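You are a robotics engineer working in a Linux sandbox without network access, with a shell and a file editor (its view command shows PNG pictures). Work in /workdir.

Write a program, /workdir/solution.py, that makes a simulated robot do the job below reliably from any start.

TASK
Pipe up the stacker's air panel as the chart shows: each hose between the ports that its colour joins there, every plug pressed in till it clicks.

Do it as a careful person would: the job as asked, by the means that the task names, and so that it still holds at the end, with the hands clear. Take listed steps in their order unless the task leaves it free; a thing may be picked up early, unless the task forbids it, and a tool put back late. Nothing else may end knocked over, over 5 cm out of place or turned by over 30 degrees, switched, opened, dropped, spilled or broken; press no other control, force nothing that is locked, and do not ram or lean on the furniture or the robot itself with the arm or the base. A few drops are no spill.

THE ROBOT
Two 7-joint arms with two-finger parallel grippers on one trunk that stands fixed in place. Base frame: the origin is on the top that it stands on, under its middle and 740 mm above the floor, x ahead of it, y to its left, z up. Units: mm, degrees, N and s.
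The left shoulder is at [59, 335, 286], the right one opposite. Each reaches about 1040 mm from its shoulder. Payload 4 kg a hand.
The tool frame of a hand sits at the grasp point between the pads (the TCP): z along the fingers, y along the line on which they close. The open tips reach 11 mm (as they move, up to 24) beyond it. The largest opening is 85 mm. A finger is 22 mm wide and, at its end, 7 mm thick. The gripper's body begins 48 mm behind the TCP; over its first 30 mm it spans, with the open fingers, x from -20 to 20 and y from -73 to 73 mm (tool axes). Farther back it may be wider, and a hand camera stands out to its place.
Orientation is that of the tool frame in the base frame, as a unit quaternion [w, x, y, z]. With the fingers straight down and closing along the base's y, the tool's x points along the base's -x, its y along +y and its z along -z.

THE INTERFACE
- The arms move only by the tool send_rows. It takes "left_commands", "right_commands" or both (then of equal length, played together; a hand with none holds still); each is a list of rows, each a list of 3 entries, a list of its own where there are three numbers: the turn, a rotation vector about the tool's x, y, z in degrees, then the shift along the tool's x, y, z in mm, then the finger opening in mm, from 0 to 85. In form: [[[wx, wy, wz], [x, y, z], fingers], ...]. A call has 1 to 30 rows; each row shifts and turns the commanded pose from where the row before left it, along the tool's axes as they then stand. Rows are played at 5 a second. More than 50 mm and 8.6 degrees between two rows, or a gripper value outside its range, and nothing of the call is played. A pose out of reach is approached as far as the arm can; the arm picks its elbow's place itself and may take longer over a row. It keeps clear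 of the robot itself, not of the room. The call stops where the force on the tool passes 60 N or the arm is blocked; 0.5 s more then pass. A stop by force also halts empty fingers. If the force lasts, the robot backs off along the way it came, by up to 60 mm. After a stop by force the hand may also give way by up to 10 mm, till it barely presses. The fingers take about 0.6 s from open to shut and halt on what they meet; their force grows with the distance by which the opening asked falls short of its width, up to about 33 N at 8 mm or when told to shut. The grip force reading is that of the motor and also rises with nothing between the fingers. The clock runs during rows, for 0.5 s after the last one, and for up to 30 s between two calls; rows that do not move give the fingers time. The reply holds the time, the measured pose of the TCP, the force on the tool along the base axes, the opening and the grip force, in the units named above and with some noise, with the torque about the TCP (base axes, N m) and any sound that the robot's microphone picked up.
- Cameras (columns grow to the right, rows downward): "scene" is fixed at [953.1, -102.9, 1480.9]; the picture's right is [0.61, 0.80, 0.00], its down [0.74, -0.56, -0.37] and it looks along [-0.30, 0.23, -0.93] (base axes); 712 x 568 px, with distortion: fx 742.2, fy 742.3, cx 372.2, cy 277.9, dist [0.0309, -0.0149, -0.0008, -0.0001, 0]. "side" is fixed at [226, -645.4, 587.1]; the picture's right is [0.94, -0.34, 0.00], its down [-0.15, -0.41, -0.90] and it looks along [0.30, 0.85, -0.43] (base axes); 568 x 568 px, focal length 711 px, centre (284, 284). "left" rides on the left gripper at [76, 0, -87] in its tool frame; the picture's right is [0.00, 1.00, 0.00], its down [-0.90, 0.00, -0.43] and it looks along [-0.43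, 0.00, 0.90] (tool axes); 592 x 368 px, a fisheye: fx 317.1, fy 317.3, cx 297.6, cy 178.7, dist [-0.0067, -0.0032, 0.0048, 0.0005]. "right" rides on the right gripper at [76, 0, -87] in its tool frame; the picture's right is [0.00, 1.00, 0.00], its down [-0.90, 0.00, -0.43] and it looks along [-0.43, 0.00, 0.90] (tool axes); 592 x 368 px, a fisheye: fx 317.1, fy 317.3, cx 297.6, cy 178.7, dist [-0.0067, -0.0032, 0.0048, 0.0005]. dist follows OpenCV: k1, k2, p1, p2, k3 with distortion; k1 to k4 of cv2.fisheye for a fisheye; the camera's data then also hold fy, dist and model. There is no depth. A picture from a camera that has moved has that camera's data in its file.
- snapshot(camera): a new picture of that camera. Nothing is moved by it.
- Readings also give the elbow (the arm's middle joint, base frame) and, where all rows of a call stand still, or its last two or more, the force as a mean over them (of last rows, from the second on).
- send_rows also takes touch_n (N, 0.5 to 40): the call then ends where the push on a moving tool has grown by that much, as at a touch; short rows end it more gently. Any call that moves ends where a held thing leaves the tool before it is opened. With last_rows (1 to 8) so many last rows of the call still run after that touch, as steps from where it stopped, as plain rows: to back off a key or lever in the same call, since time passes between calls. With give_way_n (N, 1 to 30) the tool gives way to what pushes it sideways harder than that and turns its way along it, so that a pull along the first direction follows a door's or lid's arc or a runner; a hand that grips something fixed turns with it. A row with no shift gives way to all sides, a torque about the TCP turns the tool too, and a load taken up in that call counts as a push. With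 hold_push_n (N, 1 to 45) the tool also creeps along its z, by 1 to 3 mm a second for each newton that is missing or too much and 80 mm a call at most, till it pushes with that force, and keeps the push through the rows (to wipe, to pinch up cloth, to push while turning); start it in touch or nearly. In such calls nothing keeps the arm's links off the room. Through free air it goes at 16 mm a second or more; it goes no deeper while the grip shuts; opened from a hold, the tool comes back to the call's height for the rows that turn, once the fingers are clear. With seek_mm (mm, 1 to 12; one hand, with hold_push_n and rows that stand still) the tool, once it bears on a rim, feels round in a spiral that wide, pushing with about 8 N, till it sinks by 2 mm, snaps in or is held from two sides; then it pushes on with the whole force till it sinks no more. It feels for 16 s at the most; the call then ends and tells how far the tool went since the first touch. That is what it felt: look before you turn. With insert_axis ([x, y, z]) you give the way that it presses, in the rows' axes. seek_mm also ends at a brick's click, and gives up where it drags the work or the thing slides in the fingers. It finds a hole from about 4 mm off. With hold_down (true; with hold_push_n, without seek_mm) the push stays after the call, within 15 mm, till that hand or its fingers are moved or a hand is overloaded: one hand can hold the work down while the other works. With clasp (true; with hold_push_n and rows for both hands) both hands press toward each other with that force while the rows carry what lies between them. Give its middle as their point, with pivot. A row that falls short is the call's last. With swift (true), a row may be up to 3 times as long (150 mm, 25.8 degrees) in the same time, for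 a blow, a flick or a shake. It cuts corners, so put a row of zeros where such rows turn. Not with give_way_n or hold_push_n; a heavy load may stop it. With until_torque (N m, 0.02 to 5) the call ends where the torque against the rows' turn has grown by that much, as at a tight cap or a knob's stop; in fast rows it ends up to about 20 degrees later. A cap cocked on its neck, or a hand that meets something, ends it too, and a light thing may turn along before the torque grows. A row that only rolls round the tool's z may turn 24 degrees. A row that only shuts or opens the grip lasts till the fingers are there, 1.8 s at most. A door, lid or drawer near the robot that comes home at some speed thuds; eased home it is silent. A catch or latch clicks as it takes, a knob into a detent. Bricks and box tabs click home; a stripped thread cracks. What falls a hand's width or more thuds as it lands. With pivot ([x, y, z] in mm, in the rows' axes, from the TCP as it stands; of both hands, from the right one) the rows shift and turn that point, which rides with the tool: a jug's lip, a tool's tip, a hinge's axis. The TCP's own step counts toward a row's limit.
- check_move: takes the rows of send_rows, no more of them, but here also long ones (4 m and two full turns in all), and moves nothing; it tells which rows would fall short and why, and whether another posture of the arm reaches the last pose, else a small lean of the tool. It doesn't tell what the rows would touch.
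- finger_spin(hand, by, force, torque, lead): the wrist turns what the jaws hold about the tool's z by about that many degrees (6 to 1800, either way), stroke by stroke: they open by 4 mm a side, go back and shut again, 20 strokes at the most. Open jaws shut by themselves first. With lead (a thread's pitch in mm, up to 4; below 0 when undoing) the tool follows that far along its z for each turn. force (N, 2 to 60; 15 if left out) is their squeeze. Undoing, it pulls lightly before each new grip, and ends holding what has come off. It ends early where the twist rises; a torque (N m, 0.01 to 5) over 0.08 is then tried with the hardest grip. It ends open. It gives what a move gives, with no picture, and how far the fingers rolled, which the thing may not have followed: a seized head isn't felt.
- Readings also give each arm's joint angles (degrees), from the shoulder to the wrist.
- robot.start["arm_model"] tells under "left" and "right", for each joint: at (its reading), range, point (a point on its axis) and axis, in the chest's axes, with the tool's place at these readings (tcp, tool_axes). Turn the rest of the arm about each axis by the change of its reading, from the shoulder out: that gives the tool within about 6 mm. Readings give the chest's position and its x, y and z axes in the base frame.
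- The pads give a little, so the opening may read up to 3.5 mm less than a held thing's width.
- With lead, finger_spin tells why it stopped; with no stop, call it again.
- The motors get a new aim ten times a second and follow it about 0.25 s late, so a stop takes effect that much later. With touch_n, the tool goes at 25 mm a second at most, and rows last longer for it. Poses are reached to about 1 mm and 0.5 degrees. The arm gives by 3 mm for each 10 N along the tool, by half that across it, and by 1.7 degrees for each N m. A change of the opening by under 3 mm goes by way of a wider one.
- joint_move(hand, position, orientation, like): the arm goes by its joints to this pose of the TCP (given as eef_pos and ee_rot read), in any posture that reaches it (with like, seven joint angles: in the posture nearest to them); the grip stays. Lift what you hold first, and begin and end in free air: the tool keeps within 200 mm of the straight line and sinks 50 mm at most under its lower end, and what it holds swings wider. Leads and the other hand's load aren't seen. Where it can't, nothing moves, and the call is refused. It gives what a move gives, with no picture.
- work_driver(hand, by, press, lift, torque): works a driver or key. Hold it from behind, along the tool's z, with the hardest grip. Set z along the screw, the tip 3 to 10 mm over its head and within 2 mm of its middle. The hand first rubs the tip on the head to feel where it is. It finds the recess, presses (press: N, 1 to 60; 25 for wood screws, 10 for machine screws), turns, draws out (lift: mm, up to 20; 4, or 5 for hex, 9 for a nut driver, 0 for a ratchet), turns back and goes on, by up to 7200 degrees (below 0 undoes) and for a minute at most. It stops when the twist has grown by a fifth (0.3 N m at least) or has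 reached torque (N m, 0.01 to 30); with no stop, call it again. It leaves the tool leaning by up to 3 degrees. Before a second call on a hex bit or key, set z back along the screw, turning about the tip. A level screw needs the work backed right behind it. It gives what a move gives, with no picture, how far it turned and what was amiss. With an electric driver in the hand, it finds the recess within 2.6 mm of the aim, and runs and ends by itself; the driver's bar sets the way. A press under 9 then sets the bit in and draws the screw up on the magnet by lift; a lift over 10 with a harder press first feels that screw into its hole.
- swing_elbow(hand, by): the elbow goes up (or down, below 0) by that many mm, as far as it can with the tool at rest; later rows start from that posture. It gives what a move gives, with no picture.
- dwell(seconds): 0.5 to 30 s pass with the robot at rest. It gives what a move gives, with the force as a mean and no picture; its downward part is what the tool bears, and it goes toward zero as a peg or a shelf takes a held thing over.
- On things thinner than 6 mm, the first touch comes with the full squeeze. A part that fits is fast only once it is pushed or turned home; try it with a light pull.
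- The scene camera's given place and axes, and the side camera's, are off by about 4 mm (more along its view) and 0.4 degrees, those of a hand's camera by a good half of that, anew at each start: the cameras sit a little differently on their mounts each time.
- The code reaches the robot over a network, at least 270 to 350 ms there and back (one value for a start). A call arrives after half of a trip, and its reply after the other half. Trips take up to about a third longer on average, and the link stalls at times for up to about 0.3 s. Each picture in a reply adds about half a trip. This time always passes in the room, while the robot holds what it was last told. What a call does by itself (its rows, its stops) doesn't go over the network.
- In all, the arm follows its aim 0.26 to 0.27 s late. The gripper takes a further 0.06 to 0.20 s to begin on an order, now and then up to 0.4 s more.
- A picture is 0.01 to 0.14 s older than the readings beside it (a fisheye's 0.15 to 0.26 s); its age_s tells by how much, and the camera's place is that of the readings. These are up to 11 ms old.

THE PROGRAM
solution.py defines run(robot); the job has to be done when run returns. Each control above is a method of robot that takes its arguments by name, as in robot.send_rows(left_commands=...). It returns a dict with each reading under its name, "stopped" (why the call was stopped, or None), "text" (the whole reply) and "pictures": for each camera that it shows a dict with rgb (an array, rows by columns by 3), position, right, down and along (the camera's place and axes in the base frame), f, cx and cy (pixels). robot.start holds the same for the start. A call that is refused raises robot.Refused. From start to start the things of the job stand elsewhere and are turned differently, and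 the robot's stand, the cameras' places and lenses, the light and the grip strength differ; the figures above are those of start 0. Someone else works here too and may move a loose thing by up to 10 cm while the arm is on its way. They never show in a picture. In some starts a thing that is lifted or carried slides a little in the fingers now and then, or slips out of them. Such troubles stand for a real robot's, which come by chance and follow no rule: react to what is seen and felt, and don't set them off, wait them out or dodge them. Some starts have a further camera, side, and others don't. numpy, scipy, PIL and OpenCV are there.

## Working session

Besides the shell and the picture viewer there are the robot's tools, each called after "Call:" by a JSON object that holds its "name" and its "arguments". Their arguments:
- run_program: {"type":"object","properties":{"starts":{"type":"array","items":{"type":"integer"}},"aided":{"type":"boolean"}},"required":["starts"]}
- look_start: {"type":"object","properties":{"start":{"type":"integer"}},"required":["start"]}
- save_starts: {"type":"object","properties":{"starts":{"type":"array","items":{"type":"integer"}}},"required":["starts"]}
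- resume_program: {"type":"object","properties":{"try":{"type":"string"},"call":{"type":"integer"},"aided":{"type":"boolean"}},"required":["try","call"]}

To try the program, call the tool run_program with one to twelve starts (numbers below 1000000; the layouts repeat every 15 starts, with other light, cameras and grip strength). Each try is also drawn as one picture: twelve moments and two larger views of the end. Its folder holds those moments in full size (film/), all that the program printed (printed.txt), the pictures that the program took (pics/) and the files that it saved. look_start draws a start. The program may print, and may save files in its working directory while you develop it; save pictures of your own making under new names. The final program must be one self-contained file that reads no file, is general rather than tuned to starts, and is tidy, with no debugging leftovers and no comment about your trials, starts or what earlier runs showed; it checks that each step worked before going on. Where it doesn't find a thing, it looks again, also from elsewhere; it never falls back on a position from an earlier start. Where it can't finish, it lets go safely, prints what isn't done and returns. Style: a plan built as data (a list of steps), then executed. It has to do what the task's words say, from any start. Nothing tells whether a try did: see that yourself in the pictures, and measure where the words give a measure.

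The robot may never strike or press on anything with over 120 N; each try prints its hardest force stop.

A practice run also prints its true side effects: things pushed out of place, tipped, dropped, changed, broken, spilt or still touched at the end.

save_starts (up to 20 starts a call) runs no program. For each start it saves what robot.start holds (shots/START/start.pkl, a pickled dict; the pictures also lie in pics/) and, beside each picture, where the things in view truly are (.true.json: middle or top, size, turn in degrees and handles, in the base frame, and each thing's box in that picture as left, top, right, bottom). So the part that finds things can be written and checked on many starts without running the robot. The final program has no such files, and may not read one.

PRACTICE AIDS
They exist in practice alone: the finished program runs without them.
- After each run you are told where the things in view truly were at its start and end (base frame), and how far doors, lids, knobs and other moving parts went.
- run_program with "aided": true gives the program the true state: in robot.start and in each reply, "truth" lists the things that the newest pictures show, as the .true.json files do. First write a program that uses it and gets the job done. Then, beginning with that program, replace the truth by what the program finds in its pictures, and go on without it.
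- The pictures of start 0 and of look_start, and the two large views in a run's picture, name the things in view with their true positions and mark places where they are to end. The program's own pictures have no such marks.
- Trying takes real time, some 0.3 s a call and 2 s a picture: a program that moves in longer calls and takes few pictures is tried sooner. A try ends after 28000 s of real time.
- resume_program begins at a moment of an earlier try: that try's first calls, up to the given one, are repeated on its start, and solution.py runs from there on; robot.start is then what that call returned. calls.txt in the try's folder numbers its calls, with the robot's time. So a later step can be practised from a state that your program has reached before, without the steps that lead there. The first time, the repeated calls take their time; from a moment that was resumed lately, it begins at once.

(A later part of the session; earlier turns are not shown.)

```bash
cd /workdir/dev; cat src/80_job.py log.py
```

```text
# ---------------------------------------------------------------- the job

class Job:
    """Fits the hoses with the hand that the scout uses."""

    def __init__(self, robot):
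        self.rig, self.room = Rig(robot), Room()
        self.pilot = Pilot(self.rig, self.room)
        self.planner = Planner(self.rig, self.room, self.pilot)
        self.scout = Scout(self.rig, self.room, self.pilot)
        self.tried = None  # the handling under way, as it was planned
        self.misses = dict.fromkeys(COLOURS, 0)  # how often in a row the fingers didn't get a plug
        self.work = None   # the same while the fingers are at the plug, with the grip as it was found to be

    @property
    def hand(self):
        return self.scout.hand

    @property
    def holding(self):
        if self.work is None or self.rig.opening[self.hand] > 0:
            return False
        return (13.5 if self.work.port else 1.5) < self.rig.width(self.hand) < 17.5

    @property
    def held(self):
        """The frame of the plug in the fingers."""
        return self.rig.pose(self.hand) * self.work.grip.inverse()

    def take(self, option):
        """Closes the fingers on a plug, after a last look at it from close by."""
        rig, hand, hose = self.rig, option.hand, self.room.hoses[option.plug.colour]
        self.tried = option
        self.misses[hose.colour] += 1
        self.scout.use(hand)
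        if abs(rig.width(hand) - OPENING) > 3:
            rig.stay(hand, opening=OPENING)
        self.pilot.take_stock(hand)
        self.pilot.travel(hand, *option.stands)
        tool = option.start * option.grip
        away = rig.pose(hand).p - tool.p
        if norm(away) > 100 and rig.move(hand, tool.shifted(75 * unit(away)), mm=10, touch_n=8):
            raise Setback(f"the hand met something on its way to the {hose.colour} plug")
        plug = min(self.scout.refresh(hose), key=lambda p: norm(p.middle - option.plug.middle), default=None)
        if (plug is None or norm(plug.middle - option.plug.middle) > 14 or angle_between(plug.axis, option.plug.axis) > 16
                or len(plug.views) < 2 and not plug.flat):
            raise Setback(f"the {hose.colour} plug isn't where it was")
        place = Pose(plug.middle, frame(plug.axis, option.start.R[:, 0]))
        self.work = replace(option, plug=plug, start=place)
        self.reach_in(place * option.grip, self.planner.openings(hose, plug, place * option.grip))
        rig.stay(hand, opening=0)
        if not self.holding:
            raise Setback(f"the fingers closed to {rig.width(hand):.0f} mm, not on the {hose.colour} plug")
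        self.misses[hose.colour] = 0
        inside, flat = rig.pose(hand).inverse() * place, np.array([1, 0, 1])
        self.work.grip = Pose(inside.p * flat, frame(inside.R[:, 2] * flat, inside.R[:, 0] * flat)).inverse()
        self.scout.look()

    def reach_in(self, tool, openings):
        """Brings the open fingers round a plug, with one opening after the other till they get there."""
        rig, hand = self.rig, self.hand
        near = tool.shifted(22 * unit(rig.pose(hand).p - tool.p))
        for opening in openings:
            if not rig.move(hand, near, mm=8, opening=opening, touch_n=12):
                rig.move(hand, tool, mm=4, touch_n=6 if opening == OPENING else 10)
            if norm(rig.pose(hand).p - tool.p) < 3.5:
                return
        raise Setback(f"the fingers met something on their way to the {self.work.plug.colour} plug")

    def carry(self, *frames, **options):
        """Takes the held plug straight through these frames."""
        stopped = self.rig.move(self.hand, *(pose * self.work.grip for pose in frames), **options)
        if stopped or not self.holding:
            raise Setback(f"carrying the {self.work.plug.colour} plug failed: {stopped or 'it left the fingers'}")

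    def fly(self, goal, **lifts):
        """Takes the held plug, with the whole hose hanging from it, to high over this frame."""
        self.pilot.take_stock(self.hand, self.work.plug.colour)
        self.pilot.travel(self.hand, *self.planner.over(self.hand, goal * self.work.grip, **lifts), self.planner.load_cost(self.work))
        if not self.holding:
            raise Setback(f"the {self.work.plug.colour} plug left the fingers")

    def line_up(self):
        """Brings a first plug to just over its port, turned so that the other plug comes down on free ground."""
        work = self.work
        self.fly(work.end)
        for _ in range(3):
            azimuth = self.scout.hanging(work.plug.colour, self.held.p)
            if azimuth is not None:
                work.bend = wrap(azimuth - bearing(self.held.R[:, 0]))
            if not self.planner.turn_to_land(work):
                break
            self.fly(work.end)
        self.carry(work.end.shifted(HOVER * UP), mm=12)

    def push_home(self, seek):
        """From just over its port, presses the held plug in, harder and harder; tells whether it clicked."""
        rig, hand, work, snaps = self.rig, self.hand, self.work, self.rig.snaps

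        def height():
            return self.held.p[2] - work.end.p[2]

        def press():
            for push in (16, 22, 28):
                if rig.snaps == snaps and self.holding and height() > -5:
                    on_rim = height() > (NIPPLE_LENGTH - 3.5 if push == 16 else 5)
                    rig.press(hand, push, seek if on_rim else None)
            rig.press(hand, 2)

        rig.move(hand, work.end.shifted((NIPPLE_LENGTH + 4) * UP) * work.grip, mm=4, touch_n=8)
        rig.move(hand, work.end.shifted(3 * UP) * work.grip, mm=2, touch_n=5)
        press()
        if rig.snaps == snaps and self.holding and height() < 5:
            self.grip_higher()
            press()
        return rig.snaps > snaps

    def grip_higher(self):
        """Takes a new hold farther up a plug that is nearly home, as the pads may be resting on the port."""
        rig, hand, work = self.rig, self.hand, self.work
        rig.stay(hand, opening=NARROW_OPENING)
        rig.move(hand, work.end.shifted(7 * UP) * work.grip, mm=3, touch_n=8)
        rig.stay(hand, opening=0)
        work.grip = work.end.shifted(2 * UP).inverse() * rig.pose(hand)

    def press_in(self):
        """Seats the plug that is held just over its port, and lets go of it."""
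        work, hose = self.work, self.room.hoses[self.work.plug.colour]
        for seek in (5, 9):
            self.scout.look()
            clicked = self.push_home(seek)
            if clicked or not self.holding:
                break
            self.carry(work.end.shifted(HOVER * UP), mm=3)
        else:
            raise Setback(f"the {hose.colour} plug didn't click into {work.port}")
        plug = self.room.seated(hose.colour, work.port)
        hose.plugs = [plug] + hose.seated if hose.seated else self.planner.hanging(plug, bearing(work.end.R[:, 0]) + work.bend).plugs
        hose.sway = np.zeros((2, 3))
        self.let_go(OPENING)
        if not clicked or self.scout.gaping(self.scout.look(), plug):
            plug.port, plug.match = None, GUESSED
            raise Setback(f"the {hose.colour} plug isn't in {work.port}")

    def set_down(self, end):
        """Lowers the held plug to this frame, or till it rests on something, and lets go of it."""
        self.rig.move(self.hand, end * self.work.grip, mm=4, touch_n=5)
        hose, plug = self.room.hoses[self.work.plug.colour], self.work.plug
        if hose.seated:
            hose.plugs = hose.seated + [Plug(hose.colour, end.p, end.R[:, 2], GUESSED)]
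        else:
            lying = Pose(end.p * [1, 1, 0] + SLEEVE_RADIUS * UP, frame(end.R[:, 2] * [1, 1, 0], UP))
            moved = lying * plug.frames(0).inverse()
            hose.plugs = [Plug(hose.colour, moved.points(p.middle), moved.R @ p.axis, GUESSED) for p in hose.plugs]
            hose.sway = hose.sway @ moved.R.T
        self.let_go(WIDE_OPENING if plug.lying and not hose.seated else OPENING)

    def let_go(self, opening):
        self.work = self.tried = None
        self.scout.views = []
        self.rig.stay(self.hand, opening=opening)
        self.pilot.back_off(self.hand)

    def shift(self, move):
        self.take(move)
        self.carry(*move.way, mm=12)
        self.set_down(move.end)

    def prepare(self, hose, plan, remedy):
        """Finds a hose's loose plugs and a good way to seat one, first moving it as the remedy says if there is none."""
        for attempt in range(4):
            self.scout.locate(hose)
            option = plan(hose, fussy=attempt < 2)
            if attempt == 3 or option is not None and self.misses[hose.colour] % 4 < 2:
                break
            move = remedy(hose)
            if move is None:
                option = option or plan(hose, fussy=False)
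                break
            self.shift(move)
        if option is None:
            raise Stuck(f"no {hose.colour} plug can be taken as it lies")
        return option

    def seat_first(self, hose):
        self.take(self.prepare(hose, self.planner.first_plug, self.planner.staging))
        self.carry(*self.work.way, mm=15)
        self.line_up()
        self.press_in()

    def seat_second(self, hose):
        self.take(self.prepare(hose, self.planner.second_plug, self.planner.shifting))
        self.carry(self.work.start.shifted(15 * UP), mm=8)
        self.carry(*self.work.way, mm=10, touch_n=9)
        self.press_in()
        fit_sway([self.scout.look(), self.scout.scene()], hose)

    def stand_aside(self, hose):
        """Sees to it that the loose plug of a hose that is to wait stands out of the way."""
        self.scout.locate(hose)
        move = self.planner.shifting(hose) if self.planner.badly_placed(hose) else None
        if move is not None:
            self.shift(move)
            self.scout.locate(hose)

    def fit(self, colour, plugs=2):
        """Goes on with a hose till so many of its plugs are seated."""
        hose = self.room.hoses[colour]
        if self.rig.pops:
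            self.scout.check_ports()
        if plugs == 2:
            self.planner.pauses.pop(colour, None)
        if not hose.seated:
            self.seat_first(hose)
        if len(hose.seated) < 2:
            self.seat_second(hose) if plugs == 2 else self.stand_aside(hose)

    def put_back(self):
        """Takes a held second plug back the way it came."""
        work = self.work
        passed = work.way[:np.argmin([norm(pose.p - self.held.p) for pose in [work.start, *work.way]])]
        if passed:
            self.carry(*passed[::-1], work.start.shifted(HOVER * UP), mm=12)
        self.set_down(work.start)

    def lay_down(self):
        """Lays a hose that is held by one plug on a free part of the bench."""
        work, hose = self.work, self.room.hoses[self.work.plug.colour]
        if norm(self.held.p - work.start.p) < 30:
            return self.set_down(work.start)
        self.rig.move(self.hand, self.rig.pose(self.hand).shifted(max(0, 170 - self.held.p[2]) * UP), mm=15)
        self.pilot.take_stock(carried=hose.colour)
        shape = self.planner.shape(hose, work.plug)
        for end, _ in self.planner.put_downs(*self.planner.places(work.plug, shape, self.planner.wishes(hose, work.plug)), self.hand, work.grip, 30)[::3]:
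            with contextlib.suppress(Unreachable):
                self.fly(end, lifts=(LIFT, 170, 240))
                self.carry(*self.planner.way_down(end, shape), mm=12)
                return self.set_down(end)

    def recover(self):
        """Frees the hand after a setback, and no longer trusts what was known of the hose's loose plugs."""
        if self.tried is None:
            return
        hose, grip = self.room.hoses[self.tried.plug.colour], self.tried.grip
        self.planner.shunned += [self.tried.start * grip] + ([self.work.end * grip] if self.holding else [])
        self.tried = None
        if self.holding:
            with contextlib.suppress(Setback):
                self.put_back() if hose.seated else self.lay_down()
        if self.holding and not hose.seated:
            tool = self.rig.pose(self.hand)
            self.rig.move(self.hand, tool.shifted(-tool.p[2] * UP), mm=5, touch_n=4)
        hose.plugs = hose.seated + [Plug(hose.colour, plug.middle, plug.axis, GUESSED) for plug in hose.loose]
        if self.work is not None:
            self.let_go(OPENING)

    def clear_hands(self):
        self.pilot.park(self.hand)


@dataclass
class Step:
    what: str
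    action: object
    arguments: tuple = ()
    tries: int = 3


def execute(job, plan):
    """Does the steps in turn, each again after a setback; returns those that stay undone."""
    undone = []
    for step in plan:
        for attempt in itertools.count(1):
            try:
                step.action(*step.arguments)
                break
            except Setback as setback:
                print(f"{step.what}: {setback}")
                with contextlib.suppress(Setback):
                    job.recover()
                if attempt == step.tries or isinstance(setback, Stuck):
                    undone.append(step.what)
                    break
    return undone


def run(robot):
    job = Job(robot)
    scout, hoses = job.scout, job.room.hoses
    for step in [Step("find the panel", scout.find_panel), Step("read the chart", scout.read_chart),
                 Step("survey the ports", scout.survey_ports), Step("find the hoses", scout.find_hoses)]:
        if execute(job, [step]):
            print(f"Not done: no hose is fitted, as the robot couldn't {step.what}.")
            return
    turns = job.planner.order()
    for _ in range(3):
        execute(job, [Step(f"fit the {colour} hose", job.fit, (colour, plugs), tries=6) for colour, plugs in turns]
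                + [Step("check the ports", scout.check_ports)])
        turns = [(colour, 2) for colour, hose in hoses.items() if len(hose.seated) < 2]
        if not turns:
            break
    undone = [f"fit the {colour} hose" for colour, _ in turns] + execute(job, [Step("clear the hands", job.clear_hands)])
    print("Not done: " + "; ".join(undone) if undone else "All hoses are in.")


# ---- dev logging
import pickle, time, sys, traceback
np.set_printoptions(precision=1, suppress=True, linewidth=250)
_F=open('log.txt','w'); _print=print; _T0=time.time()
def L(*a): _print(*a,file=_F,flush=True)
def print(*a): _print(f'#{_S["n"]}',*a,flush=True); L('!!',*a)
_S={'n':0,'cpu':0,'col':None,'job':None}
_call=Rig.call; _move=Rig.move
def _c(self,control,**k):
    t=time.time(); cpu=time.process_time()-_S['cpu']
    try:
        r=_call(self,control,**k)
    except Refusal as e:
        h=k.get('hand','left'); L(f"   refused {str(e)[:20]} from {self.joints(h).round().astype(int)} to {np.round(k.get('like',[0])).astype(int)} w{self.width(h)} p{self.pose(h).p} -> {np.array(k.get('position',0))}"); raise
    finally:
        _S['n']+=1; _S['cpu']=time.process_time()
    h=k.get('hand') or ('left' if 'left_commands' in k else 'right')
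    n=self.now; ex=' '.join(f'{a[:5]}={b}' for a,b in k.items() if a in('touch_n','hold_push_n','seek_mm'))
    like=' dq %.0f'%np.abs(np.array(k['like'])-self.joints(h)).max() if 'like' in k else ' rows %d'%len(k.get(h+'_commands',[]))
    L(f"   #{_S['n']} t={n['time']:.0f} cpu {cpu:.0f} real {time.time()-t:.0f} {h[0]}{like} {ex} p{self.pose(h).p} q{self.joints(h).round().astype(int)} F{self.force(h)} w{self.width(h)} {n.get('heard','')} {[v for a,v in n.items() if 'first touch' in a] or ''} {(r or '').split(': ',1)[-1][:70]}")
    for l in n['text'].split('\n'):
        if not l.startswith(('left_','right_','chest','time','heard','stopped')) and 'joints allow' not in l and 'first touch' not in l: L('      txt',l[:150])
    return r
def _m(self,hand,*goals,**k):
    r=_move(self,hand,*goals,**k); T=self.pose(hand)
    if norm(T.p-goals[-1].p)>1.5: L(f"      miss {T.p-goals[-1].p} {norm(turn_of(T.R.T@goals[-1].R)):.1f}deg")
    return r
def _true(T,col): return [t for t in T or [] if t['name']==f'{col} hose plug']
def _l(self,camera):
    cpu=time.process_time()-_S['cpu']
    r=self.robot.snapshot(camera=camera); _S['n']+=1; _S['cpu']=time.process_time()
    picture=r['pictures'][camera]
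    hand = (self.pose(camera), self.width(camera)) if camera in HANDS else ()
    v=View(picture, self.mounts[camera], *hand); v.n=_S['n']; v.truth=r.get('truth')
    who='<'.join(sys._getframe(i).f_code.co_name for i in (2,3,4) )
    P=dict(picture); P['rgb']=cv2.imencode('.png',picture['rgb'])[1]
    j=_S['job']; hold=j and j.holding and j.work or None
    state=j and dict(panel=j.room.panel and (j.room.panel.p,j.room.panel.R),chart=j.room.chart and (j.room.chart.p,j.room.chart.R),
        hoses={c:[(p.middle,p.axis,p.match,p.port) for p in h.plugs] for c,h in j.room.hoses.items()},grip=hold and (hold.grip.p,hold.grip.R),col=_S['col'])
    with open('log.pkl','ab') as f: pickle.dump(dict(n=_S['n'],cam=camera,who=who,pic=P,now={k:x for k,x in self.now.items() if k not in('pictures','arm_model','text','truth')},truth=r.get('truth'),err=self.mounts[camera].error.copy(),state=state),f)
    tp=_true(v.truth,_S['col'])
    L(f"   #{_S['n']} look {camera} ({who}) cpu {cpu:.0f} true",[(t['centre'],t['yaw'],t['tilt']) for t in tp])
    if hold and tp:
        f=self.pose(hold.hand)*hold.grip.inverse(); t=min(tp,key=lambda t:norm(t['centre']-f.p))
        L(f"      in-hand err (n,y,a) {f.local(t['centre'])-[0,0,1.5]} tilt believed {angle_between(f.R[:,2],-UP):.0f} true {t['tilt']}")
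    return v
Rig.call=_c; Rig.look=_l; Rig.move=_m
def _P(p): return f"{p.middle} ax{(p.axis*100).round().astype(int)} m{p.match:.2f} v{len(p.views)}{'f' if p.flat else ''}"
def _wrap(cls,name,before=None,after=None):
    f=getattr(cls,name)
    def g(self,*a,**k):
        if before: before(self,*a)
        r=f(self,*a,**k)
        if after: after(self,r,*a)
        return r
    setattr(cls,name,g)
def _opt(tag):
    def g(self,o,*a):
        if o is None: L(tag,None); return
        yaw=bearing(self.room.panel.R[:,0]); tilt=90-angle_between(o.grip.R[:,2],UP)
        L(f"{tag} {o.plug.colour} {o.hand} cost {o.cost:.1f} tilt {tilt:.0f} plug {self.room.panel.local(o.plug.middle)} x-from {wrap(bearing(o.start.R[:,0])-yaw):.0f}",
          f"-> {o.port} from {wrap(bearing(o.end.R[:,0])-yaw):.0f} bend {o.bend} top {max(w.p[2] for w in o.way):.0f}" if o.port else f"grip {o.grip.p} -> {self.room.panel.local(o.end.p)} dir {wrap(bearing(o.end.R[:,2])-yaw):.0f}")
    return g
def _ref(self,r,hose,*a):
    tp=_true(self.views[-1].truth,hose.colour); out=[]
    for p in r:
        t=min(tp,key=lambda t:norm(t['centre']-p.middle),default=None)
        out.append(_P(p)+('' if t is None else f" err{p.at(1.5)-t['centre']} tilt {min(angle_between(p.axis,UP),angle_between(p.axis,-UP)):.0f}/{t['tilt']}"))
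    L('   refresh',' | '.join(out))
_wrap(Job,'__init__',after=lambda s,r,*a:_S.update(job=s))
_wrap(Job,'fit',before=lambda s,c,n:(_S.update(col=c),L('== fit',c,n)))
_wrap(Scout,'refresh',after=_ref)
_wrap(Scout,'survey_ports',after=lambda s,r:L('survey',s.room.panel.p,bearing(s.room.panel.R[:,0]),s.rig.mounts[s.hand].error,[len(x[1]) for x in s.survey.sightings]))
_wrap(Scout,'find_hoses',after=lambda s,r:L('hoses',*[f"\n  {c} {[_P(p) for p in h.plugs]}" for c,h in s.room.hoses.items()]))
_wrap(Planner,'order',after=lambda s,r,*a:L('order',r,s.pauses))
for _n in('first_plug','second_plug','staging','shifting'): _wrap(Planner,_n,after=_opt(_n))
_wrap(Pilot,'route',after=lambda s,r,h,a,b,*x:L(f'      route cost {r[0]:.1f} direct time {np.abs(a-b).max()/19:.1f} stops {len(r[1])-2}') if r[0]>np.abs(a-b).max()/19+8 else 0)
def _hang(self,p,col,held):
    t=[t for t in _true(self.views[-1].truth,col) if norm(t['centre']-held)>20]
    L('   hanging',p and round(p),t and f"true rel {t[0]['centre']-held} az {bearing(t[0]['centre']-held):.0f}")
_wrap(Scout,'hanging',after=_hang)
_wrap(Planner,'turn_to_land',after=lambda s,r,w:L(f"   turn {r} {w.port} from {wrap(bearing(w.end.R[:,0])-bearing(s.room.panel.R[:,0])):.0f} bend {w.bend:.0f} finish {at_angles(w.prospects[w.port][1],bearing(w.end.R[:,0])+w.bend):.1f}"))
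_wrap(Job,'push_home',before=lambda s,k:L(f"   seat tool z {(s.work.end*s.work.grip).p}"))
_wrap(Job,'grip_higher',before=lambda s:L('   grip higher'))
_wrap(Scout,'check_ports',before=lambda s:L('== check'),after=lambda s,r:L('   checked',{c:len(h.seated) for c,h in s.room.hoses.items()}))
_run=run
def run(robot):
    try: _run(robot)
    finally:
        j=_S['job']
        pickle.dump(dict(ports={p:j.room.port(p) for p in PORTS},sway={c:h.sway for c,h in j.room.hoses.items()}),open('end.pkl','wb'))
        _print(f"real {time.time()-_T0:.0f} s, cpu {time.process_time():.0f} s")
```

```bash
cd /workdir/dev; cat src/50_plugs.py src/55_seek.py src/65_route.py
```

```text
# ---------------------------------------------------------------- finding the plugs

def plug_match(view, colour, middles, axes):
    """How well plugs at these places explain a picture, up to about 1; what is hidden counts for nothing."""
    sight = unit(middles - view.pose.p)
    facing = dot(sight, axes)[:, None, None]
    side = unit(np.cross(axes, sight))[:, None]
    depth = np.cross(axes[:, None], side)
    ahead = np.cross(sight[:, None], side)
    step = np.maximum(1.3, 1.1 * view.pixel_size(middles))[:, None, None]

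    # Six parts of four pairs of points each, one point on the plug's colour and one off it: the sleeve's
    # two sides, its two ends where nipple and ferrule leave them free, the hose, and the sleeve's middle.
    across, along = (v[:, None] for v in grid([-1.0, 1.0], [-9.5, -3.0, 3.0, 9.5]))
    outline, outward = [along * axes[:, None] + SLEEVE_RADIUS * across * side], [across * side]
    end, across = (v[:, None] for v in grid([-1.0, 1.0], [-0.78, -0.65, 0.65, 0.78]))
    bulge = end * np.sqrt(1 - across ** 2) * np.sign(facing)
    outline.append(end * SLEEVE_HALF * axes[:, None] + SLEEVE_RADIUS * (across * side + bulge * depth))
    outward.append(end * ahead)
    outline, outward = np.concatenate(outline, 1), np.concatenate(outward, 1)
    along, across = (v[:, None] for v in grid([-28.0, -35.0], [-1.0, 1.0]))
    hose, flank = along * axes[:, None], across * (HOSE_RADIUS + 2.5 + step) * side
    core = np.array([[-8.0], [-3.0], [3.0], [8.0]]) * axes[:, None]
    front = np.array([[21.0], [25.0], [29.0], [33.0]]) * axes[:, None]
    inside = np.concatenate([outline - step * outward, hose, core], 1)
    outside = np.concatenate([outline + step * outward, hose + flank, front], 1)
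    values = view.sample(view.layer(colour) + 2 * view.free, middles[:, None] + np.stack([inside, outside]))
    seen = (values.min(0) >= 1.999).reshape(-1, 6, 4)
    parts = (contrast(colour, *(values - 2)).reshape(-1, 6, 4) * seen).sum(-1) / 4
    share = seen.mean(-1)
    worst = np.where(share > 0.4, parts / np.maximum(share, 0.4), 1).min(-1)
    return 0.65 * parts.mean(-1) + 0.35 * worst * share.mean(-1)


def trail(view, plug):
    """How clearly a picture shows a hose that leaves the plug, from 0 to 1; what is hidden counts for half."""
    root, back = view.project(plug.at(np.array([-23.0, -24.0]))) @ [1, 1j]
    size = view.pixel_size(plug.middle)
    stretch = np.clip(abs(back - root) * size, 0.6, 1.0) / size
    lean, bend = (v[:, None] for v in grid(np.radians(np.arange(-24, 25, 8)), np.radians(np.arange(-10, 11, 2))))
    course = np.exp(1j * (np.angle(back - root) + lean + bend * np.arange(12)))
    flank = 1j * course * ((HOSE_RADIUS + 3) / size + 1)
    points = root + 5 * stretch * np.cumsum(course, 1) + np.array([0, 1, -1])[:, None, None] * flank
    values = values_at(view.layer(plug.colour) + 2 * view.free, np.stack([points.real, points.imag], -1)) - 2
    ridge = contrast(plug.colour, values[0], values[1:].max(0)).clip(0, 0.7) / 0.7
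    return np.where(values.min(0) > -0.001, ridge, 0.5).mean(1).max()


def refine(score, plug, spread):
    """The plug near this one with the highest score, which becomes its match."""
    R = frame(plug.axis, UP if plug.lying else [1, 0, 0])

    def unpack(x):
        return plug.middle + x[..., :3], unit(np.insert(np.radians(x[..., 3:]), 2, 1.0, -1) @ R.T)

    x, match = anneal(lambda x: score(*unpack(x)), np.zeros(5), spread, 8, 72)
    return Plug(plug.colour, *unpack(x), match)


def distinct(plugs, view, gap=11.0):
    """The best matching plugs first, without those that show in the same place as a better one."""
    kept = []
    for plug in sorted(plugs, key=lambda p: -p.match):
        sight = plug.middle - view.pose.p
        if all(norm(np.cross(sight, unit(other.middle - view.pose.p))) > gap for other in kept):
            kept.append(plug)
    return kept


def likeliest(view, colour, middles, axes, most):
    """Those of these plugs that a picture bears out best."""
    match = plug_match(view, colour, middles, axes)
    plugs = distinct([Plug(colour, middles[i], axes[i], match[i]) for i in np.argsort(-match)[:600]], view)[:5 * most]
    return sorted(plugs, key=lambda plug: -plug.match - 0.6 * trail(view, plug))[:most]


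def spot_lying(view, colour, allowed, most=3):
    """The plugs that seem to lie flat on the bench in a picture, at allowed places."""
    size = abs(view.pose.p[2]) / view.f[0] * 1.15
    middles = view.on_level(peaks(view.layer(colour), SLEEVE_RADIUS / size, 0.06, 150), SLEEVE_RADIUS)
    middles = middles[allowed(middles)]
    if not len(middles):
        return []
    index, yaw, along = grid(np.arange(len(middles)), np.arange(0, 360, 15), [-4, 0, 4])
    plugs = likeliest(view, colour, middles[index] + along[:, None] * heading(yaw), heading(yaw), most)
    return [refine(functools.partial(plug_match, view, colour), plug, [3, 3, 1e-6, 1e-6, 8]) for plug in plugs]


def leaning(*rings):
    """Axes in rings round the downward one, each ring given by its angle from that and its number of axes."""
    return np.concatenate([heading(np.arange(n) * 360 / n) * np.sin(np.radians(angle)) - UP * np.cos(np.radians(angle))
                           for angle, n in rings])


def spot_anywhere(view, colour, allowed, most=3):
    """The plugs, at any height and slope, that a picture seems to show at allowed places."""
    middles = []
    for radius in (7, 11, 17):
        places = view.pose.p + view.rays(peaks(view.layer(colour), radius, 0.06, 300))[:, None] * np.geomspace(95, 460, 13)[:, None]
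        middles.append(places[allowed(places)][:250])
    middles = np.concatenate(middles)
    if not len(middles):
        return []
    axes = leaning((0, 1), (18, 6), (42, 10), (66, 14), (90, 20), (118, 12), (150, 6))
    i, j = grid(np.arange(len(middles)), np.arange(len(axes)))
    return [refine(functools.partial(plug_match, view, colour), plug, [5, 5, 5, 14, 14])
            for plug in likeliest(view, colour, middles[i], axes[j], most)]


def spot(view, colour, room, allowed):
    """The plugs that a hand's picture shows at allowed places, measured, the clearest first."""
    guesses = spot_lying(view, colour, allowed) + spot_anywhere(view, colour, allowed)
    plugs = [settle([view], plug, room) for plug in guesses if plug.match > 0.35]
    return distinct([plug for plug in plugs if allowed(plug.middle[None])[0]], view)


def settle(views, plug, room):
    """Measures a plug; as lying flat on the bench or the plate unless the pictures tell otherwise."""
    eye = views[-1].pose.p
    sight = unit(plug.middle - eye)
    best = measure(views, plug)
    if len(views) == 1:
        mirrored = Plug(plug.colour, best.middle, best.axis - 2 * (best.axis @ sight) * sight)
        best = min(best, measure(views, mirrored), key=lambda fit: fit.misfit + 25 * fit.axis[2] ** 2 * (1 - fit.axis[2] ** 2))
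    if best.middle[2] < 35 and sight[2] < -0.2:
        level = SLEEVE_RADIUS + min(room.ground(best.middle), PANEL_BLOCKS[0, 4])
        middle = best.middle + (len(views) == 1) * sight * (level - best.middle[2]) / sight[2]
        flat = measure(views, Plug(plug.colour, middle, unit(best.axis - sight * best.axis[2] / sight[2])), level)
        if flat.misfit < best.misfit + 18:
            return flat
    return best


def follow_up(view, known, fresh, room):
    """A known plug measured anew with one more picture, in which these plugs were spotted; None if it isn't there."""
    sight = view.pose.p - known.middle
    views = [old for old in known.views if angle_between(old.pose.p - known.middle, sight) > 15][-2:] + [view]
    starts = [known] + [plug for plug in fresh if norm(plug.middle - known.middle) < 25]
    fits = [fit for fit in (settle(views, start, room) for start in starts) if fit.agreed]
    if not fits and certain(known) and any(norm(np.cross(plug.middle - known.middle, unit(sight))) < 4 for plug in starts[1:]):
        return replace(known, views=views)
    return min(fits, key=lambda fit: fit.misfit, default=None)


def certain(plug):
    """Whether a plug is known well enough to reach for it: seen lying flat, or from two sides."""
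    sights = np.array([view.pose.p - plug.middle for view in plug.views]).reshape(-1, 3)
    spread = angle_between(sights[:, None], sights).max(initial=0)
    return plug.match > 0.62 and (spread > 28 or plug.flat and norm(sights).min() < 330)


def fit_sway(views, hose):
    """Bends the model of a hose between its two plugs to where the pictures show it."""
    layers = [cv2.GaussianBlur(view.layer(hose.colour), (0, 0), 1.5)
              - cv2.GaussianBlur(view.layer(hose.colour), (0, 0), 3.0 / view.pixel_size(hose.plugs[0].middle) + 4)
              for view in views]

    def score(x):
        curves = hose_curves(*hose.plugs, x.reshape(-1, 2, 3))
        match = [view.sample(layer, curves).clip(0, 0.3).mean(-1) for view, layer in zip(views, layers)]
        return np.mean(match, 0) / 0.3 - 0.05 * (x ** 2).mean(-1) / 50 ** 2

    hose.sway = anneal(score, np.zeros(6), [45, 45, 5] * 2, 10, 240)[0].reshape(2, 3)


# ---------------------------------------------------------------- seeking a plug among look-alikes, in several pictures at once

SURFACE = np.array(  # on sleeve, ferrule and hose: radius, angle from the side that faces the camera, place along the plug
    [(SLEEVE_RADIUS, angle, along) for angle in (-50, 50, 0) for along in (-11, -4.5, 2.5, 9)]
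    + [(5, 0, -17.5), (5, 0, -21), (HOSE_RADIUS, 0, -25.5), (HOSE_RADIUS, 0, -29)], float)


def pattern_match(view, colour, middles, axes):
    """How well a picture shows an even sleeve, a bright ferrule and a hose at these places: up to 1, and 0 if hidden."""
    axes, eye = axes[:, None], unit(view.pose.p - middles)[:, None]
    side = unit(np.cross(axes, eye))
    near, gap = np.cross(side, axes), 1.1 + 1.2 * view.pixel_size(middles)[:, None, None]
    radius, angle, along = SURFACE.T[..., None]
    tail = np.array([[-28.0], [-34.0]]) * axes
    parts = [along * axes + radius * (np.cos(np.radians(angle)) * near + np.sin(np.radians(angle)) * side),
             along[:8] * axes + np.sign(angle[:8]) * (SLEEVE_RADIUS + gap) * side,
             SLEEVE_HALF * axes + SLEEVE_RADIUS * near + gap * np.cross(eye, side),
             tail, tail + (HOSE_RADIUS + gap) * side, tail - (HOSE_RADIUS + gap) * side]
    values = view.sample(view.layer(colour) + 2 * view.free, middles[:, None] + np.concatenate(parts, 1)) - 2
    sleeve, ferrule, root, beside, beyond, hose, left, right = np.split(values, [12, 14, 16, 24, 25, 27, 29], 1)
    level = np.median(sleeve, 1)[:, None]
    signs = [ramp(sleeve, 0.25, 0.55) - ramp(np.abs(sleeve - level), 0, 0.25), ramp(sleeve[:, :8] - beside, 0, 0.25),
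             0.2 * ramp(sleeve[:, 11:] - beyond, 0, 0.25), 0.5 * ramp(level - ferrule, 0.05, 0.4),
             0.5 * ramp(root - ferrule[:, 1:], 0.05, 0.4), 0.6 * (ramp(hose - np.maximum(left, right), 0.03, 0.3) - ramp(hose, 0.5, 0.2))]
    return (values.min(1) > -0.001) * np.maximum(-0.33, (sum(sign.mean(1) for sign in signs) - 2) / 1.8)


def hose_ends(view, colour):
    """How much each pixel looks like the place where a hose enters a bright ferrule with a sleeve behind it."""
    if (colour, "ends") not in view.layers:
        padded, best = np.pad(view.layer(colour), 50), np.zeros_like(view.free)
        for scale, angle in zip(*grid([0.8, 1.15, 1.65, 2.3], np.radians(np.arange(0, 360, 15)))):
            places = scale * np.exp(1j * angle) * np.array([-3.5, -8, -12, -9 + 6j, -9 - 6j, 2.5, 14 + 4j, 14 - 4j, 19])
            values = [padded[50 + y:, 50 + x:][:best.shape[0], :best.shape[1]] for x, y in np.rint([places.real, places.imag]).astype(int).T]
            hose, sleeve = np.min(values[:3], 0), np.min(values[6:], 0)
            ridge = np.minimum(2 * hose - values[3] - values[4], 3 * (hose - np.maximum(values[3], values[4])) + 0.25)
            best = np.maximum(best, np.minimum(np.minimum(hose, sleeve) - values[5], ridge))
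        view.layers[colour, "ends"] = cv2.dilate(ramp(best, 0.05, 0.4), np.ones((3, 3), np.uint8))
    return view.layers[colour, "ends"]


def seek(views, anchor, allowed):
    """The loose plug near this seated one that the pictures together speak for most, with those that bear it out; or None."""
    colour, span, root = anchor.colour, np.arange(-170, 171, 2.5), SLEEVE_HALF + FERRULE_LENGTH

    def matches(middles, axes):
        return np.array([pattern_match(view, colour, middles, axes)
                         * (norm(np.cross(anchor.middle - middles, unit(middles - view.pose.p))) > 9) for view in views])

    def score(middles, axes):
        return matches(middles, axes).sum(0)

    ends = np.stack(grid(span + anchor.middle[0], span + anchor.middle[1], np.arange(6, 125, 2.5)), -1)
    ends = ends[norm(ends - anchor.at(-root)) > 12]
    ends = ends[np.argsort(-sum(view.sample(hose_ends(view, colour), ends) for view in views))[:1500]]
    axes = leaning((0, 1), (14, 6), (28, 12), (44, 14), (62, 14), (85, 16))
    middles = ends[:, None] + (root - 1) * axes
    i, j = np.nonzero(allowed(middles))
    guesses = [Plug(colour, middles[i[k], j[k]], axes[j[k]]) for k in np.argsort(-score(middles[i, j], axes[j]))[:200]] if len(i) else []
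    plugs = sorted((refine(score, guess, [3, 3, 3, 8, 8]) for guess in apart(guesses, 9)[:8]), key=lambda plug: -plug.match)
    if not plugs or plugs[0].match < 1:
        return None
    plug, rival = plugs[0], max((other.match for other in plugs if norm(other.middle - plugs[0].middle) > 12), default=0)
    plug.views = [view for view, match in zip(views, matches(plug.middle[None], plug.axis[None])[:, 0]) if match > 0.3]
    plug.match = min(1, 0.45 + 0.3 * (plug.match - max(rival, 0.9)))
    fit = measure(plug.views, plug) if len(plug.views) > 1 else plug
    if norm(fit.middle - plug.middle) < 5 and angle_between(fit.axis, plug.axis) < 8:
        plug.middle, plug.axis = (plug.middle + fit.middle) / 2, unit(plug.axis + fit.axis)
    return plug
# ---------------------------------------------------------------- getting about

BLOCKED = 1000.0  # costs are in seconds' worth; this one means that it can't be done
CLEAR = 15.0  # the clearance from the hoses beyond which the hand may move without feeling its way
LEAST_SPARE = 14.0  # of an arm's reach
CLUTTER_HEIGHT = 80.0  # left free for whatever lies about outside the work area


class Pilot:
    """Moves one arm at a time through the room without hitting anything."""

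    def __init__(self, rig, room):
        self.rig, self.room = rig, room

    def take_stock(self, hand=None, carried=None):
        """Makes obstacles of the robot, of the other arm if a hand is named, and of all hoses not carried."""
        capsules = [(0 * UP, 900 * UP, 28), (np.array([-60.0, 0, 60]), 60 * UP, 70)]
        for arm in self.rig.arms.values():
            capsules += [(arm.shoulder * [1, 1, 0], arm.shoulder - 60 * UP, 48),
                         (arm.shoulder - 40 * UP, arm.shoulder, 72)]
        if hand is not None:
            places, _, tool = self.rig.arms[other_hand(hand)].chain(self.rig.joints(other_hand(hand)))
            capsules += [(places[1], places[3], 100), (places[3], places[5], 100), (places[5], tool.p, 130)]
        self.room.robot, self.cloud = capsules, self.room.cloud(carried)

    def link_gaps(self, hand, q):
        """How near the arm's links come to hard things, the links' centres and the tool's pose."""
        arm = self.rig.arms[hand]
        links, root, tool = arm.links(q)
        hard = (np.minimum(self.room.far_gap(links), links[..., 2] - 70) - arm.LINK_RADII).min(-1)
        own = np.min([norm(tool.backed(back).p[..., None, :] - links[..., :2, :]).min(-1) for back in (0, 100, 200)], 0)
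        if self.room.chart is not None:
            hard = np.minimum(hard, 8 + 3 * (self.room.chart_gap(root).min(-1) - arm.ROOT_RADIUS))
        return np.minimum(hard, own - 150), links, tool

    def posture_cost(self, hand, q, hoses=True):
        """The cost of working in these postures."""
        arm = self.rig.arms[hand]
        hard, links, _ = self.link_gaps(hand, q)
        margin = arm.margin(q)
        cost = 5 * shortfall(margin, 28) + 6 * shortfall(hard, 50) + BLOCKED * ((hard < 8) | (margin < 3))
        return cost + (2 * self.cloud.cost(links, arm.LINK_RADII, 25) if hoses else 0)

    def trace(self, hand, q, poses):
        """Follows the straight way through the poses from each posture: where it ends, and its worst cost."""
        way, cost = steps_through(poses, 35, 12), np.zeros(len(q))
        for goal in (way[i] for i in range(len(way.p))):
            q, reached = self.rig.arms[hand].follow(q, goal)
            cost = np.maximum(cost, self.posture_cost(hand, q) + BLOCKED * ~reached)
        return q, cost

    def _hazard(self, hand, q, load=None):
        """For postures on the way: the gap to hard things and a cost for coming near hoses."""
        hard, links, tool = self.link_gaps(hand, q)
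        spheres = hand_spheres(max(self.rig.width(hand), 16))
        points = tool.points(spheres[:, :3])
        clutter = CLUTTER_HEIGHT * ramp(self.room.outside(tool.p), 20, 120)[..., None]
        gaps = np.min([self.room.bench_gap(points), self.room.far_gap(points), points[..., 2] - clutter], 0) - spheres[:, 3]
        soft = np.maximum(self.cloud.cost(points, spheres[:, 3], 35), self.cloud.cost(links, Arm.LINK_RADII, 35))
        soft += snag_cost(self.cloud.clearance(tool) - CLEAR - 6)
        return np.minimum(hard, gaps.min(-1)), soft + (0 if load is None else load(tool))

    def _rate(self, hand, routes, load):
        """The cost of routes that go by the joints from posture to posture."""
        legs = np.diff(routes, axis=1)
        seconds = np.abs(legs).max(-1) / 19
        share = np.linspace(0, 1, int(np.clip(3 * seconds.max(), 8, 24)))[:, None]
        hard, soft = self._hazard(hand, routes[:, :-1, None] + share * legs[:, :, None], load)
        least = np.minimum(18, np.minimum(hard[:, 0, 0], hard[:, -1, -1]) - 3)
        cost = (1.3 + seconds * (1 + (8 * soft + 6 * shortfall(hard, 50)).mean(-1))).sum(-1) + 10 * soft.max((1, 2))
        return cost + BLOCKED * (hard.min((1, 2)) < least)

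    def _detours(self, hand, start, end):
        """Sets of routes that go up and over, and then ever wider at random."""
        arm = self.rig.arms[hand]
        share, lift = grid([0, 0.25, 0.5, 0.75, 1], [50, 110, 180, 260])
        via = start + share[:, None] * (end - start)
        tools = arm.chain(via)[2]
        inward = unit((arm.shoulder - tools.p) * [1, 1, 0]) * ramp(norm(tools.p - arm.shoulder), 600, 900)[:, None]
        for part in (0.35, 0.7, 1.0):
            via = arm.follow(via, tools.shifted(part * lift[:, None] * (UP + 0.6 * inward)))[0]
        yield via[:, None]
        first, second = grid(np.arange(8), np.arange(12, 20))
        yield np.stack([via[first], via[second]], 1)
        for stops, spread in ((1, 15), (2, 15), (2, 30), (3, 35)):
            shares = np.sort(RNG.beta(*[(2, 0.6, 0.8)[stops - 1]] * 2, (40, stops)), axis=1)[..., None]
            scatter = spread * RNG.standard_normal((40, stops, 7)) * [0.5, 0.3, 0.5, 0.6, 1, 1, 1]
            via = start + shares * (end - start) + scatter
            via[..., 1] -= np.sign(via[..., 1]) * RNG.uniform(5, 35, (40, 1))
            yield via

    def route(self, hand, start, end, load=None):
        """The cheapest way found between two postures: its cost and the postures to pass."""
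        arm = self.rig.arms[hand]
        best = np.array([start, end])
        best_cost = self._rate(hand, best[None], load)[0]
        for effort, via in enumerate(self._detours(hand, start, end)):
            if best_cost < np.abs(end - start).max() / 19 + 5 + 3 * effort:
                break
            via = np.clip(via, np.maximum(arm.low + 6, [-999, -999, -999, 22, -999, -999, -999]), arm.high - 6)
            via[..., 5] = np.copysign(np.maximum(np.abs(via[..., 5]), 12), via[..., 5])
            routes = np.concatenate([np.tile(start, (len(via), 1, 1)), via, np.tile(end, (len(via), 1, 1))], 1)
            costs = self._rate(hand, routes, load)
            if costs.min() < best_cost:
                best, best_cost = routes[costs.argmin()], costs.min()
        return best_cost, best

    def _legs(self, hand, start, end):
        """Splits a move by the joints into parts in which the tool strays little."""
        places = self.rig.arms[hand].chain(line(start, end, 15))[2].p
        strays = capsule_gap(places, places[0], places[-1] + 1e-3, 0).max()
        sinks = min(places[0, 2], places[-1, 2]) - places[:, 2].min()
        if strays < 150 and sinks < 35:
            return [end]
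        middle = Arm.between(start, end)
        return self._legs(hand, start, middle) + self._legs(hand, middle, end)

    def travel_time(self, hand, q):
        return np.abs(q - self.rig.joints(hand)).max(-1) / 19

    def _choose(self, hand, postures, costs, load):
        """The index of the posture for which its own cost and that of the way there are least, and that way."""
        start = self.rig.joints(hand)
        floor = costs + self.travel_time(hand, postures)
        index = np.argsort(floor)[:min(24, np.sum(costs < BLOCKED))]
        if not len(index):
            raise Unreachable(f"the {hand} arm can't get there")
        direct = self._rate(hand, np.stack([np.tile(start, (len(index), 1)), postures[index]], 1), load)
        best = (BLOCKED, None, None)
        for i in index[np.argsort(floor[index] + np.minimum(direct / 4, 12))][:5]:
            if best[0] > floor[i] + 8:
                cost, way = self.route(hand, start, postures[i], load)
                best = min(best, (cost + costs[i], i, way), key=lambda found: found[0])
        if best[0] >= BLOCKED:
            raise Unreachable(f"no free way for the {hand} arm")
        return best[1:]

    def travel(self, hand, postures, costs, goals=None, load=None):
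        """Goes to the best of these postures, anew from where the arm is whenever it strays from the way."""
        if load is None and self.cloud.clearance(self.rig.pose(hand)) < 0:
            self.back_off(hand)
        for _ in range(4):
            i, way = self._choose(hand, postures, costs, load)
            *stops, end = (q for a, b in itertools.pairwise(way) for q in self._legs(hand, a, b))
            if all(self._leg(hand, q) for q in stops) and self._leg(hand, end, goals and goals[i]):
                return
        raise Setback(f"the {hand} arm doesn't keep to its way")

    def _leg(self, hand, q, goal=None):
        """One move by the joints; if something stops it, the arm goes back rather than pull at it."""
        start = self.rig.joints(hand)
        try:
            return self.rig.swing(hand, q, goal)
        except Setback:
            with contextlib.suppress(Setback):
                self.rig.swing(hand, start)
            if self.rig.opening[hand] > 0:
                self.back_off(hand)
            raise

    def exits(self, hand, tool, cloud):
        """Straight ways from between the hoses out into the open: where each ends, and its cost."""
        back, ahead = -tool.R[:, 2], tool.R[:, 0]
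        for cost, way in ((0, back), (0.7, back + 0.6 * ahead), (1.5, back + 1.5 * UP), (3, UP), (5, UP - 0.3 * back)):
            poses = tool.shifted(np.arange(10, 251, 20)[:, None] * unit(way))
            clearance = cloud.clearance(poses)
            in_reach = self.rig.arms[hand].spare(poses) > LEAST_SPARE + 3
            last = 3 + np.where(in_reach, np.minimum(clearance, CLEAR), -np.inf)[3:].argmax()
            cost += snag_cost(clearance[1:last + 1].min()) + 4 * shortfall(clearance[last], CLEAR) + last / 6
            yield poses[last], cost + BLOCKED * (unit(way)[2] < 0.2)

    def back_off(self, hand):
        """Feels the open hand's way out into the open, trying another way where it meets something."""
        tool, q = self.rig.pose(hand), self.rig.joints(hand)
        self.take_stock(hand)
        rated = []
        for goal, cost in self.exits(hand, tool, self.cloud):
            end, strain = self.trace(hand, q[None], [tool, goal])
            rated.append((cost + strain[0] + 20 * shortfall(self._hazard(hand, end)[0][0], 20), goal))
        for _, goal in sorted(rated, key=lambda found: found[0])[:4]:
            self.rig.move(hand, goal, mm=10, touch_n=7)
            if norm(self.rig.pose(hand).p - goal.p) < 15:
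                return
            self.rig.move(hand, tool.toward(self.rig.pose(hand), 0.25), mm=10, touch_n=10)

    def stand_at(self, hand, tools, costs=0.0):
        """Takes the empty hand to the handiest of these poses that is well clear of everything."""
        self.take_stock(hand)
        costs = costs + BLOCKED * (self.cloud.clearance(tools) < CLEAR)
        index, q = self.rig.arms[hand].postures(tools, 10)
        if not len(q):
            raise Unreachable(f"the {hand} arm can't get there")
        costs = costs[index] + 3 * shortfall(self.rig.arms[hand].margin(q), 30)
        keep = np.argsort(costs + self.travel_time(hand, q))[:400]
        hard, soft = self._hazard(hand, q[keep])
        self.travel(hand, q[keep], costs[keep] + 40 * soft + 6 * shortfall(hard, 60) + BLOCKED * (hard < 22))

    def aim(self, hand, target, distances, elevations, azimuths=range(0, 360, 30), rate=None):
        """Points the hand's camera at the target, from the handiest of these sides."""
        distance, elevation, azimuth, roll = grid(distances, elevations, azimuths, np.arange(0, 360, 45))
        out = heading(azimuth) * np.cos(np.radians(elevation))[:, None] + UP * np.sin(np.radians(elevation))[:, None]
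        eyes = Pose(target + distance[:, None] * out, frame(-out, heading(azimuth + 90)) @ spin(UP, roll))
        tools = eyes * Pose(HAND_EYE, frame(HAND_GAZE, [0, 1, 0])).inverse()
        tools = tools[(tools.R[:, 2, 2] < -0.25) & (tools.p[:, 2] > 60)]
        self.stand_at(hand, tools, 0.0 if rate is None else rate(tools))

    def park(self, hand):
        """Takes the hand up and out on its own side, away from the panel and the other arm."""
        shoulder = self.rig.arms[hand].shoulder
        outward, height, twist = grid(np.arange(10, 71, 15), [400, 480, 560], np.arange(0, 360, 60))
        tools = Pose(shoulder * [1, 1, 0] + 430 * heading(np.sign(shoulder[1]) * outward) + height[:, None] * UP,
                     frame(-UP, heading(twist)))
        beside_panel = shoulder[1] * self.room.panel.p[1] > 0
        self.stand_at(hand, tools, np.abs(outward - (55 if beside_panel else 25)) / 6 + np.abs(height - 480) / 100)
```

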